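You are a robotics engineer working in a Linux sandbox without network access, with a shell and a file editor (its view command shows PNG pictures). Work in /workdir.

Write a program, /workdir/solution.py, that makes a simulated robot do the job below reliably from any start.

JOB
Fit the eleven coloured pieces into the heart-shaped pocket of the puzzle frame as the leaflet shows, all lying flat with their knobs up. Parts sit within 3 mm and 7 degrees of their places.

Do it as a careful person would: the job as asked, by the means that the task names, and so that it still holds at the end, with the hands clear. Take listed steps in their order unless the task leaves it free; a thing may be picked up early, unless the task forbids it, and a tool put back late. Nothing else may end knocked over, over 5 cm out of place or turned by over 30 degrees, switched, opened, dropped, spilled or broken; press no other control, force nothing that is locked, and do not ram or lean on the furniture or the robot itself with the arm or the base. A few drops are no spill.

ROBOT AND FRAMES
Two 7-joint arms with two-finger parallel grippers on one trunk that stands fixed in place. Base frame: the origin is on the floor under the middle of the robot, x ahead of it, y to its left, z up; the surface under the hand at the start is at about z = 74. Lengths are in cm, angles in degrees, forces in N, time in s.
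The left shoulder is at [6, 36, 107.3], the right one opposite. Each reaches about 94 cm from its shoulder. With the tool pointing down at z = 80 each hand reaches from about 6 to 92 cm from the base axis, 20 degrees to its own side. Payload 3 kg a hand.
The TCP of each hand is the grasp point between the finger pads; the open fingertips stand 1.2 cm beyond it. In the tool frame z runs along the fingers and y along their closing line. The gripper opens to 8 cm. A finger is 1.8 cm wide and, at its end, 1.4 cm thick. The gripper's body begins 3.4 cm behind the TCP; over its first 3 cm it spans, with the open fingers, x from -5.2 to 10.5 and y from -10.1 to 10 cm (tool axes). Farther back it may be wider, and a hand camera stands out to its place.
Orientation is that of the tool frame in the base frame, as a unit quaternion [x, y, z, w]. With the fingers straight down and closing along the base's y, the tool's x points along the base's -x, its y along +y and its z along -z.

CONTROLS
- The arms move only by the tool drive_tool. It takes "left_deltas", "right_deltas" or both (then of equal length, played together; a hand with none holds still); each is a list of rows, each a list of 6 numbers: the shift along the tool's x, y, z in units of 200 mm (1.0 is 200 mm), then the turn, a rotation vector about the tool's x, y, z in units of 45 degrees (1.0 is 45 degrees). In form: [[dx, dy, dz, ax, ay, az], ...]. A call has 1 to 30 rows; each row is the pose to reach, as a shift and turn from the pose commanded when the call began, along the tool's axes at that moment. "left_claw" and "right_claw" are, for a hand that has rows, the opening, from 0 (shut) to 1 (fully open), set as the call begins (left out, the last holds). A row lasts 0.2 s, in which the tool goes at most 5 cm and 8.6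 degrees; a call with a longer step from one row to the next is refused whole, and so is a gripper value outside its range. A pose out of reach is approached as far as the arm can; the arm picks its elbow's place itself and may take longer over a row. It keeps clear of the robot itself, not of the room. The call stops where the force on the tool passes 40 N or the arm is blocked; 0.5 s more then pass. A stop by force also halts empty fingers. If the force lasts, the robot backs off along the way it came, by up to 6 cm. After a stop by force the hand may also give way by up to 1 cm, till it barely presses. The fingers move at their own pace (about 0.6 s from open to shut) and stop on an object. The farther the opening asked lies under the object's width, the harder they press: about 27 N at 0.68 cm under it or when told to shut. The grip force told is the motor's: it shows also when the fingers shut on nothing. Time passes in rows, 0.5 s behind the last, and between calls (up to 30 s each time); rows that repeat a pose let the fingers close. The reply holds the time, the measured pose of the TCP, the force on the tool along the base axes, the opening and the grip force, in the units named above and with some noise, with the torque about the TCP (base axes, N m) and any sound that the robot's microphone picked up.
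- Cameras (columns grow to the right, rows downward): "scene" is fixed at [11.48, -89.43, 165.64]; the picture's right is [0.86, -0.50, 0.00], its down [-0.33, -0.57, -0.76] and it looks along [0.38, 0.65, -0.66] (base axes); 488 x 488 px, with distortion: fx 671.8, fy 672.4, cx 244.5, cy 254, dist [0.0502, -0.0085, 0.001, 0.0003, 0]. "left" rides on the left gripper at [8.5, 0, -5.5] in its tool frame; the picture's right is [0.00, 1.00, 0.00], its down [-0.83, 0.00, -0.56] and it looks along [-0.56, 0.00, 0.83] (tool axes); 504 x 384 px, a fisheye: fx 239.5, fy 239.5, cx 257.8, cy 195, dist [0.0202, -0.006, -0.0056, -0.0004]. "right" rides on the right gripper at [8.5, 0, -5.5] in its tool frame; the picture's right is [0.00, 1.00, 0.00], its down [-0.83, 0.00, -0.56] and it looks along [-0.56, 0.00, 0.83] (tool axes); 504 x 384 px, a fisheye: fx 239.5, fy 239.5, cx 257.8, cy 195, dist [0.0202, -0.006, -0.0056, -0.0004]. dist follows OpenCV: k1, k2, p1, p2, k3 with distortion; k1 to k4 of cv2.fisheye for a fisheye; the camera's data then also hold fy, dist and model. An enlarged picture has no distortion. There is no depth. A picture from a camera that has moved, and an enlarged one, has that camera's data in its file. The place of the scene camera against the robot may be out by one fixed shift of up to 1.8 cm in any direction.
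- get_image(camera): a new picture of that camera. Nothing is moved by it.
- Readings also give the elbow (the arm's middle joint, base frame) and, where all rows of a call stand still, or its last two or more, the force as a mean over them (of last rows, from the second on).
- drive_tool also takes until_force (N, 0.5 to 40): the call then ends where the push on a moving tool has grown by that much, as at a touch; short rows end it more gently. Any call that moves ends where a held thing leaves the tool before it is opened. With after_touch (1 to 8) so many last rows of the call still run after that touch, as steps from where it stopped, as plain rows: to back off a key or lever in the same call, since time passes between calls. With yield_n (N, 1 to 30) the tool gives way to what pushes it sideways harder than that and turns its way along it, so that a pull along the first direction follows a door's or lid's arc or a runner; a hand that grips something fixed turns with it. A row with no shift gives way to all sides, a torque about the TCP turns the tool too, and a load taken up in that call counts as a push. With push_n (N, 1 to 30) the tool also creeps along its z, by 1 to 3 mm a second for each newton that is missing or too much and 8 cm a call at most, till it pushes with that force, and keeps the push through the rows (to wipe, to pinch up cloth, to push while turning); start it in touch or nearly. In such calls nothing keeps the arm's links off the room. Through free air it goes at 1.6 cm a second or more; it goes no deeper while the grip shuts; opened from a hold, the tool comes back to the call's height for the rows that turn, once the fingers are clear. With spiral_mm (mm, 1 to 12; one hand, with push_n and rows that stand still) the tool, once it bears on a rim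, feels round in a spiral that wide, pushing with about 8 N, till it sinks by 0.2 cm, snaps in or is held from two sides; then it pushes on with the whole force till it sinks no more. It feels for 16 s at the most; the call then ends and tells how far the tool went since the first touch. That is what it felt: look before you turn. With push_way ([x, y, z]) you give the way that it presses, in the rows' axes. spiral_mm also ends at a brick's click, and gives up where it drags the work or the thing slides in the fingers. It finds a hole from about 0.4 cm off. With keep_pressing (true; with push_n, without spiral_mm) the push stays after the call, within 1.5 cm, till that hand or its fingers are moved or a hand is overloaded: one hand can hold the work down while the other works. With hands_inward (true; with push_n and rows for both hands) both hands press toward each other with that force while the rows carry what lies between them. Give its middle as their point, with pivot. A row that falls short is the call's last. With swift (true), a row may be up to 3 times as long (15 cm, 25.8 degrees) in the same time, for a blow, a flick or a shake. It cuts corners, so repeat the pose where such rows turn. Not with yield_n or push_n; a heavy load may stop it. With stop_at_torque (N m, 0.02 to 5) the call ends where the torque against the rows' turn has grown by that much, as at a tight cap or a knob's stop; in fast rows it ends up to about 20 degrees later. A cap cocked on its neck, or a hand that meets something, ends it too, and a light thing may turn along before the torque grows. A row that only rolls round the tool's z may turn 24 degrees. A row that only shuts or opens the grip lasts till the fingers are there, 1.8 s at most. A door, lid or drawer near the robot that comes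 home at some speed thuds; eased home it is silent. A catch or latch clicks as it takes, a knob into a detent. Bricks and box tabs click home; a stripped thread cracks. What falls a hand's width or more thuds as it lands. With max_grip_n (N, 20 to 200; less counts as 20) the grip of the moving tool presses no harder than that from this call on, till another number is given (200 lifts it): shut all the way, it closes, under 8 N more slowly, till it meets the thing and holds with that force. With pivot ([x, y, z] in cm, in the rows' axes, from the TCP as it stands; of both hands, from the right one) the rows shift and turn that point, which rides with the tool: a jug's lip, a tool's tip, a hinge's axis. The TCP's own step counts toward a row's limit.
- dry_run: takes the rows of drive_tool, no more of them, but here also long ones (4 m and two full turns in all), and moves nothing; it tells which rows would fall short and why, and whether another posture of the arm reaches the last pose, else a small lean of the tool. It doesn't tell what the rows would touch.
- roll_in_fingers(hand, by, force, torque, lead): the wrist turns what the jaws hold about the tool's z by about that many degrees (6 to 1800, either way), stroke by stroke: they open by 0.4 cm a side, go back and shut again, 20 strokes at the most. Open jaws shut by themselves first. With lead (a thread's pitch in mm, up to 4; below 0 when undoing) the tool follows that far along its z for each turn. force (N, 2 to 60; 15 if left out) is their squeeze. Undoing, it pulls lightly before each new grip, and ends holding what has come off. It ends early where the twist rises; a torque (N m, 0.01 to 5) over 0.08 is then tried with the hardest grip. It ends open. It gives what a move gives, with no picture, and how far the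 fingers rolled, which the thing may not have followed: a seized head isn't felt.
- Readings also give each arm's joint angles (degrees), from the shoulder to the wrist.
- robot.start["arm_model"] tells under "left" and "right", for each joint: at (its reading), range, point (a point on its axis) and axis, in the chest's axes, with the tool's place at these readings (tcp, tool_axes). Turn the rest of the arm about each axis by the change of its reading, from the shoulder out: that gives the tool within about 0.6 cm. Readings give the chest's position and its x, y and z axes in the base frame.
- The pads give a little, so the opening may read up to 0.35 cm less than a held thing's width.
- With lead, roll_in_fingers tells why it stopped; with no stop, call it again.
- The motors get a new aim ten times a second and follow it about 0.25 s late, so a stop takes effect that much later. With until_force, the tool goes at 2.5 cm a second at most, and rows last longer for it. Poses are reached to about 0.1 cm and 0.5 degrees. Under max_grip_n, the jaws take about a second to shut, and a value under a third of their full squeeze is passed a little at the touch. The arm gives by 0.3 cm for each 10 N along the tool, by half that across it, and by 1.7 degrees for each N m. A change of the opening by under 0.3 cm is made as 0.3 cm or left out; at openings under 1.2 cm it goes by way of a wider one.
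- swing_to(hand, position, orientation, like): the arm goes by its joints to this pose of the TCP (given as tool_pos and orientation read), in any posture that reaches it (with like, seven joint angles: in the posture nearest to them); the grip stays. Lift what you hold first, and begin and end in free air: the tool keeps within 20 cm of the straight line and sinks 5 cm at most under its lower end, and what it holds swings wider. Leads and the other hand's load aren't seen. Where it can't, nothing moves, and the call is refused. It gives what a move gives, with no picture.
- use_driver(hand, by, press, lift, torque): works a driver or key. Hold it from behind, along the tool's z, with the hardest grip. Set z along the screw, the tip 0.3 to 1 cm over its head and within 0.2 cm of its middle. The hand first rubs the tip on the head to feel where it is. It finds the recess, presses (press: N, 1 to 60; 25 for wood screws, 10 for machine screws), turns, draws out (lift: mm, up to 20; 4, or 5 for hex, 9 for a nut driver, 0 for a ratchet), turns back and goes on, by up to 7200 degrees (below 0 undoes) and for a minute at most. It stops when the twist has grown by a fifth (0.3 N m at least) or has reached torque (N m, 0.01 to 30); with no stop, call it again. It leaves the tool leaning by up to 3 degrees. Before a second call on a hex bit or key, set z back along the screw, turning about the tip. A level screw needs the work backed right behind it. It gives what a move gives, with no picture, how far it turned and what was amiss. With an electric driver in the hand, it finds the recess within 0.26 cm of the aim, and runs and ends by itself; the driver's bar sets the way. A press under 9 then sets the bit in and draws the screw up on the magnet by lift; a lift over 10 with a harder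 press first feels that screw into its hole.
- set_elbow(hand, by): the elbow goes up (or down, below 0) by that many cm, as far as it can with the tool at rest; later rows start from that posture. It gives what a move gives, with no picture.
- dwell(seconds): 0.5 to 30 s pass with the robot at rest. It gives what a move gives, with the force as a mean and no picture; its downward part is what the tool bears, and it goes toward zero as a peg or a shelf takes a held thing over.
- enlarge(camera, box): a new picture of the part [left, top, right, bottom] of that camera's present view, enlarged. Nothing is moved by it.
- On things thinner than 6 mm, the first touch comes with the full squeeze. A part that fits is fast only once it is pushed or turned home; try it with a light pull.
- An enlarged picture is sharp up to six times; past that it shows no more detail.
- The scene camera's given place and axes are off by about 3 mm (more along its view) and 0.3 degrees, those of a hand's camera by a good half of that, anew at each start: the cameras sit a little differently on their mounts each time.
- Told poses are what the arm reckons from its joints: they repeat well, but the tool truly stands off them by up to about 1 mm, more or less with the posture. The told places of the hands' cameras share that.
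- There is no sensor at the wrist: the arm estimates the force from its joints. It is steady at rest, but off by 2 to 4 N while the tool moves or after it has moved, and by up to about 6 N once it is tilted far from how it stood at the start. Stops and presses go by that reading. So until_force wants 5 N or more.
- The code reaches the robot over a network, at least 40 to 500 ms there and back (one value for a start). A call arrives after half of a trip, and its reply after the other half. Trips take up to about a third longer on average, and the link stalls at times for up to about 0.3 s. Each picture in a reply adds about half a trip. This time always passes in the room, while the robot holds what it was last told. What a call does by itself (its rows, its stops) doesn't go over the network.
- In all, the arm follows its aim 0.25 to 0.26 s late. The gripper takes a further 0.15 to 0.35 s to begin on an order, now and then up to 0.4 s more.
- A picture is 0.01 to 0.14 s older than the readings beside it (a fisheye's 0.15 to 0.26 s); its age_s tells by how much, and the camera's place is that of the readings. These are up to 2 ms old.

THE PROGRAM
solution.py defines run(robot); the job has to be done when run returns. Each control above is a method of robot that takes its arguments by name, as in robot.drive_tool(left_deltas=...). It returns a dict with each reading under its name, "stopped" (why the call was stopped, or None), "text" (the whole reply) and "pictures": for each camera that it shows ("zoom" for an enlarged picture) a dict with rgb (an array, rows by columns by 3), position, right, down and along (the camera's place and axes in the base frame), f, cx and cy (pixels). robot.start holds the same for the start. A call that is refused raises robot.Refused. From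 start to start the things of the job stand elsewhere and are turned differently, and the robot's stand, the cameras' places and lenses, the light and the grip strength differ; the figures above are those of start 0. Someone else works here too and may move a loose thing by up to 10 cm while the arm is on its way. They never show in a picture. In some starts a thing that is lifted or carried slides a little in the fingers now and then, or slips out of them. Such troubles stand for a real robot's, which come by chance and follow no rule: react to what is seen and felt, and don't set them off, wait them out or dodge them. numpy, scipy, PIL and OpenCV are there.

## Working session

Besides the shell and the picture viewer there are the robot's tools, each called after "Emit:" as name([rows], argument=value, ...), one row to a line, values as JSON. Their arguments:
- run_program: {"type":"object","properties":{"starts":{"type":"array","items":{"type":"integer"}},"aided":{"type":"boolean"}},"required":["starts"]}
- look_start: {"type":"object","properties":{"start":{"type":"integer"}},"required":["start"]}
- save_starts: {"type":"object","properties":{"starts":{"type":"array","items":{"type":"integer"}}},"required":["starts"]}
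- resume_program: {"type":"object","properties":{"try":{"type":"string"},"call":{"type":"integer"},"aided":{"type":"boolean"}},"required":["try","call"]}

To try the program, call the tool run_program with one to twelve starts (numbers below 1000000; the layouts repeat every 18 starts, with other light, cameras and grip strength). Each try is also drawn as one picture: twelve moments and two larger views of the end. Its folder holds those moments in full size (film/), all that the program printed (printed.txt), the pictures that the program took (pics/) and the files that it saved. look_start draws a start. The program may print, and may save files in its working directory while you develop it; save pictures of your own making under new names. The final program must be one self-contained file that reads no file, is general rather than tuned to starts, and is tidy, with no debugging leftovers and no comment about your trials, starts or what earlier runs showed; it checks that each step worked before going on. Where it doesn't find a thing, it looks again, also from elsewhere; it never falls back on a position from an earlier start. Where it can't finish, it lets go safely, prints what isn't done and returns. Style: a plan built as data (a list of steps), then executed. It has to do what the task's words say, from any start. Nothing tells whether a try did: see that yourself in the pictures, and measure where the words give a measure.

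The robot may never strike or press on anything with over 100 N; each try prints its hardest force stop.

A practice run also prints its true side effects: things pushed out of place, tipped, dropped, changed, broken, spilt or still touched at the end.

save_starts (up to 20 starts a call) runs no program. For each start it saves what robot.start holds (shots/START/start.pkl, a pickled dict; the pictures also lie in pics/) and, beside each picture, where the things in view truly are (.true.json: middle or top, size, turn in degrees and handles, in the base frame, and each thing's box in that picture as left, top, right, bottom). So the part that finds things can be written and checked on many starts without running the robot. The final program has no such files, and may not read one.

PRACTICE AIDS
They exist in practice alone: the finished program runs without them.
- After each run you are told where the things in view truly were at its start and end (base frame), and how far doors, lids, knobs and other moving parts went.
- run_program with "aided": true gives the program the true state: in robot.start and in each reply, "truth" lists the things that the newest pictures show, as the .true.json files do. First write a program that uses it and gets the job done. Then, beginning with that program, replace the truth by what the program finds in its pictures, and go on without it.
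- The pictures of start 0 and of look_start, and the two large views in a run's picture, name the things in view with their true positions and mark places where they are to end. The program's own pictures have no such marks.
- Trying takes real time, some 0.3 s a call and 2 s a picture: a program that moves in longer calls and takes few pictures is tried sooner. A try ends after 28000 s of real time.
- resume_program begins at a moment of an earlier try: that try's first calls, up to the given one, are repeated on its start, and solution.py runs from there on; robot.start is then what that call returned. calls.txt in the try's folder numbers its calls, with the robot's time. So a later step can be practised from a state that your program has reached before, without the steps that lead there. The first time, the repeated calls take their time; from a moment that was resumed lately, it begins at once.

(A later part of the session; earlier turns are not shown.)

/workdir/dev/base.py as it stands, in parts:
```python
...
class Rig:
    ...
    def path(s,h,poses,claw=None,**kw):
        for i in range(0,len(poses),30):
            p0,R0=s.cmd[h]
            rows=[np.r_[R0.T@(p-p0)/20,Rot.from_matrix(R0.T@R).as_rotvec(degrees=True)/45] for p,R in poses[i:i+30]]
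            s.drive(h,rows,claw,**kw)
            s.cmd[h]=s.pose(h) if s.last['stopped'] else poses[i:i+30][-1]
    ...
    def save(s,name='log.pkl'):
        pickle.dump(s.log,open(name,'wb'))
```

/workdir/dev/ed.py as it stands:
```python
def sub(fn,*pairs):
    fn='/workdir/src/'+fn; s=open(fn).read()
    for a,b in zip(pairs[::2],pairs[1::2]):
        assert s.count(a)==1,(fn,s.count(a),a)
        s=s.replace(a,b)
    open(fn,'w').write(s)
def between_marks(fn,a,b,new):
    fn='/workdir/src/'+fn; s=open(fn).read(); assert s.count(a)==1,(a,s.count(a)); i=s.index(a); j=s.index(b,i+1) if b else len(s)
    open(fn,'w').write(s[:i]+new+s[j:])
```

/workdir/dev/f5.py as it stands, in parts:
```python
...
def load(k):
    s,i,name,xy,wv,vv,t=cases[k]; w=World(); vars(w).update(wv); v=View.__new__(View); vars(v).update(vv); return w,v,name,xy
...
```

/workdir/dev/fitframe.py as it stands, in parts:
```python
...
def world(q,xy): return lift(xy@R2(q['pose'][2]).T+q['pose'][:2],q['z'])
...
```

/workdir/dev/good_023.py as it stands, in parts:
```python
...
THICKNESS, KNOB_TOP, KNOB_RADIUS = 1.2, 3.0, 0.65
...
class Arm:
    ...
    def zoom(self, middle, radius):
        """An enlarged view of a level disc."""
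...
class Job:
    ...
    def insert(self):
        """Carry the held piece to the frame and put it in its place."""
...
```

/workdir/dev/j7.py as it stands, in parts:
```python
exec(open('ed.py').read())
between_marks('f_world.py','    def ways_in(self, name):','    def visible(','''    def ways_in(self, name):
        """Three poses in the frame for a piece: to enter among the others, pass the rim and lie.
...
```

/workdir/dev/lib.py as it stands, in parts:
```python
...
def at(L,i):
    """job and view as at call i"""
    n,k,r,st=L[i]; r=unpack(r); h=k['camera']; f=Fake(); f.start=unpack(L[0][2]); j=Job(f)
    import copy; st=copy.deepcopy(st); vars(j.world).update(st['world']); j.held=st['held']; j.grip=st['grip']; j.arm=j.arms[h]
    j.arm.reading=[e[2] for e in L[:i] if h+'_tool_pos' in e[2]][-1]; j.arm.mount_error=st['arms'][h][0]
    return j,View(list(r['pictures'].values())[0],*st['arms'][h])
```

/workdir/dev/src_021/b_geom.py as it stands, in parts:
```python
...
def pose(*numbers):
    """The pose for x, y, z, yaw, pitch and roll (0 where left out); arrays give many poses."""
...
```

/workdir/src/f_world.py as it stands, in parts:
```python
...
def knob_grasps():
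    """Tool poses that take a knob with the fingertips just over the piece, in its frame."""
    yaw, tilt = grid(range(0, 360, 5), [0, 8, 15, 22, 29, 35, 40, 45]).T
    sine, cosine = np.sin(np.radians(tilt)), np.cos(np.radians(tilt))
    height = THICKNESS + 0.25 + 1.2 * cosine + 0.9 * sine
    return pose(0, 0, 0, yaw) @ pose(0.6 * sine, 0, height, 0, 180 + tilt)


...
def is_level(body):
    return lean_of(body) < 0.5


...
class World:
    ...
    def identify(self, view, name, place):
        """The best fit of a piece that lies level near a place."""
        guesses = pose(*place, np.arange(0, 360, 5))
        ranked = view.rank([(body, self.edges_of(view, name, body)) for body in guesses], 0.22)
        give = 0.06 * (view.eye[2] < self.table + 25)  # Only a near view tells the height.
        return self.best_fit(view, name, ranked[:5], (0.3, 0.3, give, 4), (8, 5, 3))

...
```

```bash
cd /workdir/dev; cat > k2.py <<'E'
from lib import *
rows=[]
for f in sorted(glob.glob('/workdir/runs/02[012]*/log.pkl')+glob.glob('/workdir/runs/018*/log.pkl')):
    L=pickle.load(open(f,'rb')); tab=None
    for i,(n,k,r,st) in enumerate(L):
        if st is not None: tab=st['world']['table']
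        if n!='drive_tool': continue
        for h in ('left','right'):
            if k.get(h+'_claw')==0 and len(k[h+'_deltas'])==1:
                p=[e[2] for e in L[:i] if h+'_tool_pos' in e[2]][-1]
                nxt=[e[3] for e in L[i:i+3] if e[3] is not None]
                if not nxt or not nxt[0]['held']: continue
                s=nxt[0]; T=pose(*p[h+'_tool_pos']); T[:3,:3]=Rotation.from_quat(p[h+'_orientation']).as_matrix()
                planned=T@s['grip']   # where the piece would be if the aim had been reached exactly
                before=[e[3] for e in L[:i] if e[3] is not None][-1]
                # fitted z of the look before the descent
                j=[q for q in range(i) if L[q][0]=='enlarge'][-1]
                job,view=at(L,j); exp=job.world.loose[s['held']]
                if not is_level(exp) or abs(exp[2,3]-tab)>.4: continue
                body,share=job.world.identify(view,s['held'],exp[:3,3])
                rows.append((body[2,3]-tab,planned[2,3]-body[2,3],exp[2,3]-tab,tab))
rows=np.array(rows); print(len(rows))
for c,nm in enumerate(['fit-table','miss','expected-table','table']): print(nm,np.percentile(rows[:,c],[0,1,5,25,50,75,95,99,100]),rows[:,c].std())
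print(np.corrcoef(rows.T))
E
time python3 k2.py; cat ../runs/0{13,18,20,21}*/trace.txt | grep SLIP | cut -c1-130 | head -60
```

```text
474
fit-table [-0.173 -0.124 -0.067 -0.013  0.019  0.046  0.09   0.118  0.149] 0.04910112041326323
miss [-0.078 -0.063 -0.046 -0.014  0.004  0.023  0.047  0.068  0.141] 0.028521373496005593
expected-table [-0.    -0.    -0.     0.     0.     0.     0.     0.     0.076] 0.0035046458090564
table [73.834 73.834 73.893 73.94  73.986 74.022 74.126 74.155 74.155] 0.07105602764346568
[[ 1.     0.032  0.101  0.067]
 [ 0.032  1.     0.021 -0.083]
 [ 0.101  0.021  1.     0.038]
 [ 0.067 -0.083  0.038  1.   ]]
 218.1 #150 inspect_grip pink change [-0.12  0.03  0.14 -0.46] lean 0.2 share 0.98 SLIP
 155.7 #107 inspect_grip black change [-0.01 -0.02 -0.19 -7.91] lean 0.1 share 0.99 SLIP
 248.8 #159 inspect_grip pink change [-0.03  0.01 -0.59 -4.8 ] lean 0.2 share 0.99 SLIP
 472.5 #295 inspect_grip purple change [-0.04  0.1  -0.05 -1.97] lean 0.2 share 0.64 SLIP
 526.1 #328 inspect_grip teal change [ 0.   -0.02 -0.51 -0.83] lean 0.6 share 0.93 SLIP
 617.8 #388 inspect_grip red change [ 0.   -0.   -0.23 -3.13] lean 0.0 share 0.69 SLIP
 192.5 #132 inspect_grip pink change [ 0.1  -0.07  0.12 -0.01] lean 0.8 share 0.98 SLIP
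 359.1 #248 inspect_grip purple change [0.01 0.07 0.09 0.16] lean 0.7 share 0.91 SLIP
 342.3 #246 inspect_grip purple change [ 0.   -0.02 -0.26  3.3 ] lean 0.0 share 0.93 SLIP
 188.3 #130 inspect_grip pink change [-0.11  0.03  0.13 -0.45] lean 0.1 share 0.57 SLIP
 154.8 #80 inspect_grip blue change [-0.02 -0.06  0.09  0.16] lean 0.4 share 1.0 SLIP
 279.0 #183 inspect_grip orange change [-0.01  0.03 -0.65  1.28] lean 0.2 share 0.96 SLIP
 317.9 #211 inspect_grip white change [-0.01 -0.   -0.27 -1.5 ] lean 0.9 share 0.49 SLIP
 503.9 #319 inspect_grip teal change [-0.03  0.06 -0.44 -2.73] lean 0.4 share 0.54 SLIP
 271.9 #153 inspect_grip pink change [-0.14  0.02  0.15 -0.46] lean 0.3 share 0.72 SLIP
 259.8 #160 inspect_grip pink change [ 0.11  0.07 -0.24 -0.59] lean 0.1 share 0.84 SLIP
 150.8 #109 inspect_grip black change [ 0.01  0.   -0.19 -1.09] lean 0.1 share 0.98 SLIP
 153.7 #112 inspect_grip black change [-0.01 -0.01 -0.01 -3.58] lean 0.0 share 0.92 SLIP
 307.1 #193 inspect_grip orange change [ 0.01  0.03 -0.36 -0.66] lean 0.3 share 0.99 SLIP
 224.4 #135 inspect_grip pink change [-0.03 -0.   -0.18 -0.49] lean 0.1 share 0.81 SLIP
 589.3 #362 inspect_grip red change [ 0.   -0.01 -0.1   5.1 ] lean 0.2 share 0.97 SLIP
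 242.8 #143 inspect_grip black change [-0.02 -0.02 -0.1  -0.2 ] lean 0.8 share 0.98 SLIP
 364.6 #251 inspect_grip black change [ 0.01  0.01 -0.42 -3.47] lean 0.2 share 0.93 SLIP
 116.2 #76 inspect_grip blue change [ 0.    0.01 -0.27  0.32] lean 0.1 share 0.99 SLIP
 315.2 #212 inspect_grip green change [ 0.02  0.   -0.32  3.97] lean 0.4 share 0.98 SLIP
 436.0 #294 inspect_grip yellow change [-0.    0.01 -0.5   0.64] lean 0.3 share 1.0 SLIP
 123.9 #75 inspect_grip blue change [-0.   -0.01 -0.18  6.  ] lean 0.1 share 1.0 SLIP
 211.3 #122 inspect_grip black change [ 0.01 -0.01 -0.   -2.09] lean 0.0 share 0.83 SLIP
 308.6 #177 inspect_grip orange change [-0.01 -0.03 -0.28  0.04] lean 0.2 share 0.68 SLIP
 382.9 #259 inspect_grip purple change [-0.06 -0.12  0.16  0.03] lean 0.1 share 0.67 SLIP
 157.2 #108 inspect_grip black change [-0.07 -0.05 -0.27  4.36] lean 1.0 share 0.91 SLIP
 506.5 #349 inspect_grip yellow change [ 0.01  0.   -0.53  0.14] lean 0.4 share 0.67 SLIP
 210.5 #136 inspect_grip pink change [ 0.06 -0.05  0.09 -0.13] lean 0.4 share 0.75 SLIP
 307.0 #202 inspect_grip white change [-0.02 -0.01 -0.1  -0.52] lean 2.9 share 0.81 SLIP
 315.3 #171 inspect_grip pink change [ 0.12 -0.05  0.12 -0.68] lean 0.1 share 0.73 SLIP
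 460.2 #255 inspect_grip green change [0.03 0.08 0.07 0.06] lean 0.6 share 0.57 SLIP
 519.7 #288 inspect_grip purple change [-0.04  0.08  0.06  0.22] lean 0.3 share 0.74 SLIP
 575.9 #317 inspect_grip teal change [-0.02 -0.   -0.16 -5.96] lean 0.3 share 0.88 SLIP
 344.1 #239 inspect_grip green change [-0.   -0.01 -0.2   3.45] lean 0.6 share 0.95 SLIP
 353.9 #246 inspect_grip green change [-0.07 -0.07  0.04  0.79] lean 1.4 share 0.9 SLIP
 166.8 #129 inspect_grip pink change [-0.09  0.03  0.11 -0.5 ] lean 0.5 share 1.0 SLIP
 145.7 #80 inspect_grip blue change [ 0.   -0.   -0.01  2.45] lean 0.0 share 0.99 SLIP
 298.3 #162 inspect_grip pink change [ 0.01 -0.01 -0.32 -1.79] lean 1.7 share 0.51 SLIP
 359.7 #209 inspect_grip pink change [ 0.08  0.05  0.01 -2.95] lean 0.0 share 0.74 SLIP
 188.7 #135 inspect_grip pink change [-0.11  0.03  0.13 -0.2 ] lean 0.0 share 0.98 SLIP
 116.1 #81 inspect_grip blue change [-0.03  0.   -0.12 -4.11] lean 0.1 share 1.0 SLIP
 448.2 #334 inspect_grip red change [ 0.01 -0.01 -0.15  3.44] lean 0.1 share 0.98 SLIP
 311.1 #195 inspect_grip white change [-0.01 -0.03 -0.32  0.75] lean 0.4 share 0.99 SLIP
 439.5 #281 inspect_grip teal change [-0.01  0.02 -0.41  0.78] lean 0.1 share 0.38 SLIP
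 264.8 #163 inspect_grip pink change [-0.   -0.    0.   -2.25] lean 0.0 share 0.98 SLIP
 634.3 #389 inspect_grip yellow change [ 0.13 -0.02  0.07 -0.03] lean 2.1 share 0.89 SLIP
 650.6 #395 inspect_grip yellow change [ 0.08 -0.01 -0.06  0.06] lean 2.2 share 0.97 SLIP
 118.9 #82 inspect_grip blue change [-0.    0.01 -0.04 -3.42] lean 0.3 share 1.0 SLIP
 330.7 #261 inspect_grip green change [ 0.02  0.02 -0.01  0.17] lean 1.6 share 0.63 SLIP
 185.2 #136 inspect_grip pink change [ 0.01 -0.   -0.2   0.84] lean 0.6 share 0.88 SLIP
 330.9 #246 inspect_grip purple change [ 0.    0.01  0.   -3.55] lean 0.1 share 0.81 SLIP
 321.1 #216 inspect_grip orange change [ 0.03  0.01 -0.47 -0.57] lean 0.2 share 0.95 SLIP
 354.9 #242 inspect_grip white change [0.01 0.01 0.   2.05] lean 0.0 share 0.86 SLIP
 143.8 #81 inspect_grip blue change [ 0.01 -0.   -0.01  4.17] lean 0.5 share 0.96 SLIP
 262.4 #140 inspect_grip black change [ 0.01 -0.01 -0.17 -4.17] lean 0.1 share 0.98 SLIP
real	6m9.361s
user	5m34.943s
sys	0m1.274s
```

```bash
cd /workdir; cat runs/023_start89/printed.txt; awk '{print}' runs/023_start89/calls.txt | sed -n 95,175p | tr '\n' ';'; echo; ls runs/023_start89/pics | grep png | tr '\n' ' '; cat dev/build.sh
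```

```text
fit pink: the pink piece isn't in the fingers as it should be
fit pink: the left hand stopped short: stopped in row 5 (left hand): the held thing left the tool; the commanded pose is now the measured one
brown: 0.4 mm and 0.2 degrees off
blue: 0.5 mm and 0.0 degrees off
black: 0.0 mm and 0.2 degrees off
pink: 0.4 mm and 0.1 degrees off
orange: 1.2 mm and 0.2 degrees off
white: 0.6 mm and 0.3 degrees off
green: 1.0 mm and 0.3 degrees off
purple: 0.6 mm and 0.8 degrees off
teal: 0.4 mm and 0.2 degrees off
yellow: 0.4 mm and 0.9 degrees off
red: 1.0 mm and 0.7 degrees off
All eleven pieces lie in their places.
95 153.8 s drive_tool;96 155.7 s drive_tool;97 156.0 s enlarge;98 158.5 s drive_tool;99 161.3 s swing_to;100 161.5 s dry_run;101 164.9 s drive_tool;102 165.2 s enlarge;103 167.6 s drive_tool;104 170.2 s drive_tool;105 171.5 s drive_tool;106 171.8 s enlarge;107 173.9 s drive_tool;108 174.2 s dry_run;109 179.2 s drive_tool;110 180.7 s set_elbow;111 180.9 s enlarge;112 181.4 s enlarge;113 183.8 s drive_tool;114 184.1 s enlarge;115 185.8 s drive_tool;116 187.4 s drive_tool;117 188.9 s drive_tool;118 190.5 s drive_tool;119 192.1 s drive_tool;120 193.6 s drive_tool;121 195.2 s drive_tool;122 195.5 s enlarge;123 197.3 s drive_tool;124 198.8 s drive_tool;125 200.0 s drive_tool;126 201.9 s drive_tool;127 202.2 s enlarge;128 205.4 s drive_tool;129 208.6 s swing_to;130 208.8 s dry_run;131 212.6 s drive_tool;132 212.9 s enlarge;133 215.4 s drive_tool;134 218.0 s drive_tool;135 219.3 s drive_tool;136 220.8 s drive_tool;137 222.7 s drive_tool;138 224.4 s drive_tool;139 228.1 s drive_tool;140 231.8 s drive_tool;141 232.1 s get_image;142 232.5 s get_image;143 234.8 s enlarge;144 236.2 s enlarge;145 238.3 s drive_tool;146 241.5 s swing_to;147 241.8 s dry_run;148 247.8 s drive_tool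;149 248.0 s enlarge;150 248.5 s dry_run;151 253.1 s drive_tool;152 253.3 s enlarge;153 256.1 s drive_tool;154 258.8 s swing_to;155 259.1 s dry_run;156 262.7 s drive_tool;157 262.9 s enlarge;158 265.5 s drive_tool;159 268.1 s drive_tool;160 269.6 s drive_tool;161 269.9 s enlarge;162 272.2 s drive_tool;163 272.5 s dry_run;164 274.3 s drive_tool;165 275.6 s drive_tool;166 277.4 s drive_tool;167 282.6 s drive_tool;168 286.3 s drive_tool;169 286.7 s get_image;170 287.1 s get_image;171 289.5 s enlarge;172 290.8 s enlarge;173 293.0 s drive_tool;174 296.2 s swing_to;175 296.5 s dry_run;
000_left.png 000_right.png 000_scene.png 003_left.png 005_right.png 006_zoom.png 007_zoom.png 008_zoom.png 009_zoom.png 011_zoom.png 012_zoom.png 013_zoom.png 014_zoom.png 015_zoom.png 016_zoom.png 017_zoom.png 019_zoom.png 024_zoom.png 027_zoom.png 029_zoom.png 033_zoom.png 039_zoom.png 041_zoom.png 044_zoom.png 048_zoom.png 054_zoom.png 059_zoom.png 066_zoom.png 067_zoom.png 069_zoom.png 079_zoom.png 085_zoom.png 091_zoom.png 096_zoom.png 101_zoom.png 102_zoom.png 104_zoom.png 114_zoom.png 120_zoom.png 126_zoom.png 130_zoom.png 136_zoom.png 137_zoom.png 140_zoom.png 149_zoom.png 154_zoom.png 160_zoom.png 171_left.png 172_right.png 173_zoom.png 174_zoom.png 180_zoom.png 183_zoom.png 189_zoom.png 193_zoom.png 202_left.png 203_right.png 204_zoom.png 205_zoom.png 211_zoom.png 214_zoom.png 220_zoom.png 224_zoom.png 230_zoom.png 231_zoom.png 233_zoom.png 242_zoom.png 247_zoom.png 250_zoom.png 255_zoom.png 259_zoom.png 260_zoom.png 262_zoom.png 271_zoom.png 276_zoom.png 281_zoom.png 286_zoom.png 290_zoom.png 291_zoom.png 293_zoom.png 302_zoom.png 307_zoom.png 312_zoom.png 317_zoom.png 321_zoom.png 322_zoom.png 324_zoom.png 332_zoom.png 338_zoom.png 341_zoom.png 345_zoom.png 349_zoom.png 350_zoom.png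 352_zoom.png 361_zoom.png 366_zoom.png 372_zoom.png 376_zoom.png 380_zoom.png 381_zoom.png 383_zoom.png 395_zoom.png 400_zoom.png 405_zoom.png 409_zoom.png 414_zoom.png 415_zoom.png 417_zoom.png 428_zoom.png 433_zoom.png 438_zoom.png 442_zoom.png 447_zoom.png 448_zoom.png 450_zoom.png 458_zoom.png 464_zoom.png 468_zoom.png 472_zoom.png #!/bin/bash
# build.sh [final|drop]
cd /workdir/src
if [ "$1" = final ]; then cat [a-y]_*.py > ../solution.py; else cat [a-z]_*.py > ../solution.py; fi
if [ -n "$1" ] && [ "$1" != final ]; then cat ../dev/$1_hook.py >> ../solution.py; fi
python3 -m py_compile ../solution.py && rm -rf ../__pycache__
```

```bash
cd /workdir; cat > solution.py <<'E'
def run(robot):
    r = robot.start
    print({k: r[k] for k in r if k.startswith("left_") or k in ("stopped", "clock")})
    robot.enlarge(camera="left", box=[158, 150, 358, 350])
E
```

```text
(no output)
```

Emit:
resume_program(try="023_start89", call=135, aided=true)

```text
start 89: the program ran to its end; ended at 220 s after 1 calls; force stops 0; side effects: none; picture: runs/027_start89/film.png
truly, at the start (base frame, cm): puzzle frame middle [64.4, -7.2, 74.9], turned -81.0 degrees; puzzle piece middle [52.3, 17.6, 75.5], turned 82.0 degrees; puzzle piece middle [44.0, -40.2, 75.5], turned -92.0 degrees; puzzle piece middle [43.5, -13.1, 75.5], turned -104.0 degrees; puzzle piece middle [63.8, -45.3, 75.5], turned -165.0 degrees; puzzle piece middle [77.5, -31.7, 75.5], turned -22.0 degrees; puzzle piece middle [60.6, -27.5, 75.5], turned -2.0 degrees; puzzle piece middle [54.8, 26.3, 75.5], turned -92.0 degrees; puzzle piece middle [52.9, -29.2, 75.5], turned -100.0 degrees; puzzle piece middle [57.9, 9.3, 75.5], turned 172.0 degrees; puzzle piece middle [74.6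, 14.7, 75.5], turned 59.0 degrees; puzzle piece middle [74.2, 32.3, 75.5], turned 132.0 degrees; leaflet middle [94.1, -5.2, 87.3], turned -95.0 degrees
truly, at the end (base frame, cm): puzzle frame middle [64.4, -7.2, 74.9], turned -81.0 degrees; puzzle piece middle [52.3, 17.6, 75.5], turned 82.0 degrees; puzzle piece middle [44.0, -40.2, 75.5], turned -92.0 degrees; puzzle piece middle [43.5, -13.1, 75.5], turned -104.0 degrees; puzzle piece middle [63.8, -45.3, 75.5], turned -165.0 degrees; puzzle piece middle [77.5, -31.7, 75.5], turned -22.0 degrees; puzzle piece middle [60.6, -27.5, 75.5], turned -2.0 degrees; puzzle piece middle [54.8, 26.3, 75.5], turned -92.0 degrees; puzzle piece middle [62.1, -3.8, 76.6], turned -81.0 degrees; puzzle piece middle [59.4, 16.1, 75.5], turned 170.0 degrees; puzzle piece middle [63.0, -7.9, 76.6], turned -81.0 degrees; puzzle piece middle [59.3, -7.9, 76.6], turned -81.0 degrees; leaflet middle [94.1, -5.2, 87.3], turned -95.0 degrees
{'stopped': None, 'clock': 219.3, 'left_tool_pos': [41.01, 31.98, 106.0], 'left_orientation': [0.706, 0.708, 0.001, 0.0], 'left_ft_force': [0.8, 0.5, 0.0], 'left_mean force': [0.81, 0.51, 0.02], 'left_wrist_torque': [-0.03, 0.15, 0.13], 'left_grip_width': 2.2, 'left_grasp_force': 0.0, 'left_joint angles': [5.2, -34.7, 1.4, 153.5, 0.7, 61.1, -84.0], 'left_elbow': [-5.21, 36.8, 138.02]}
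```

```bash
cd /workdir; cp dev/good_023.py solution.py; python3 - <<'E'
from PIL import Image, ImageDraw
import glob
names=['runs/023_start89/pics/160_zoom.png']+sorted(glob.glob('runs/027_start89/pics/*zoom.png'))[-1:]+['runs/023_start89/pics/189_zoom.png']
W=600
sheet=Image.new('RGB',(3*W,W),'white')
for i,n in enumerate(names):
    im=Image.open(n).convert('RGB').resize((W,W))
    ImageDraw.Draw(im).text((4,4),n,fill='red')
    sheet.paste(im,(i*W,0))
sheet.save('t.png')
E
```

```text
(no output)
```

View /workdir/t.png

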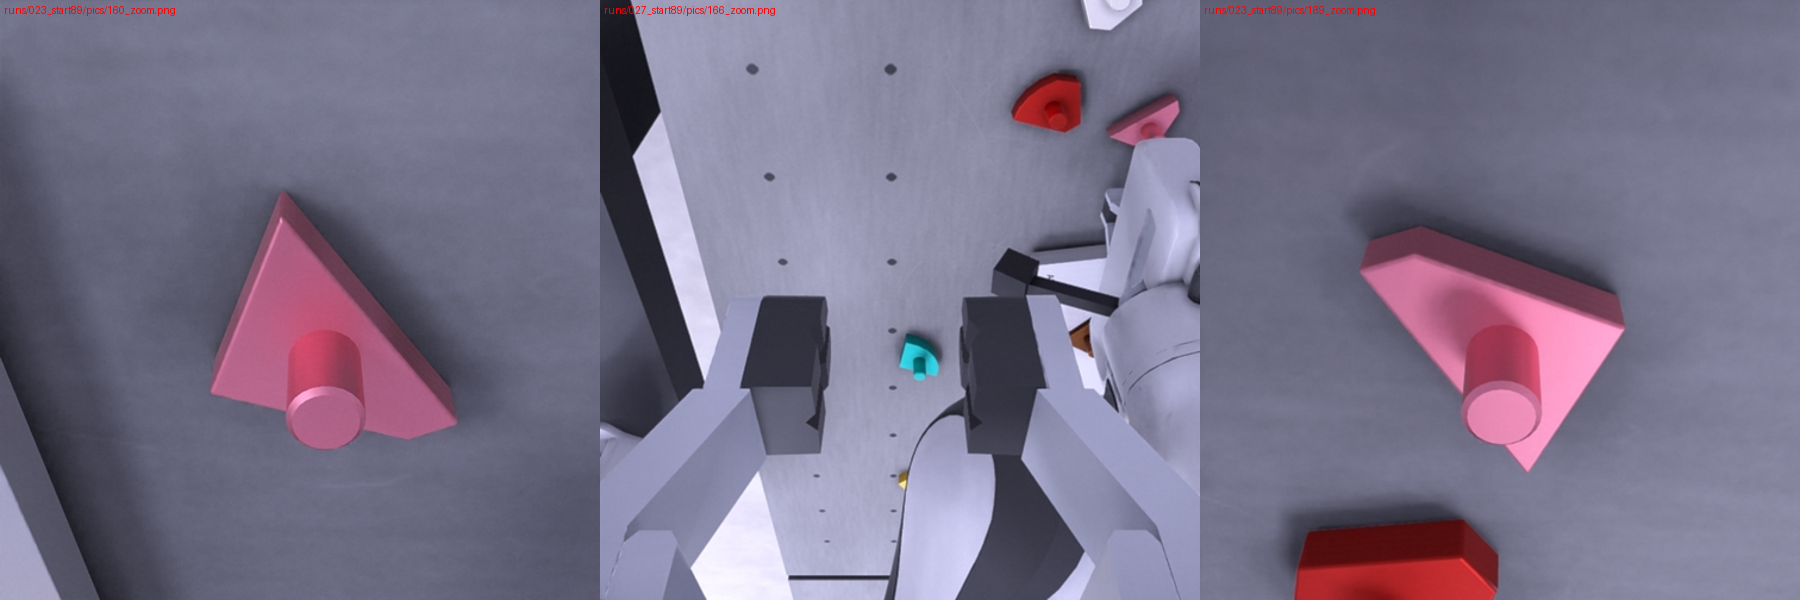

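```bash
cd /workdir; python3 - <<'E'
import sys; sys.path.insert(0,'dev')
from ed import sub
sub('f_world.py', "height = THICKNESS + 0.25 + 1.2 * cosine + 0.9 * sine", "height = THICKNESS + 0.4 + 1.2 * cosine + 0.9 * sine")
E
dev/build.sh final; diff solution.py dev/good_023.py; md5sum solution.py
```

```text
791c791
<     height = THICKNESS + 0.4 + 1.2 * cosine + 0.9 * sine
---
>     height = THICKNESS + 0.25 + 1.2 * cosine + 0.9 * sine
464cb79fc49fbafcbac47e70eec29173  solution.py
```

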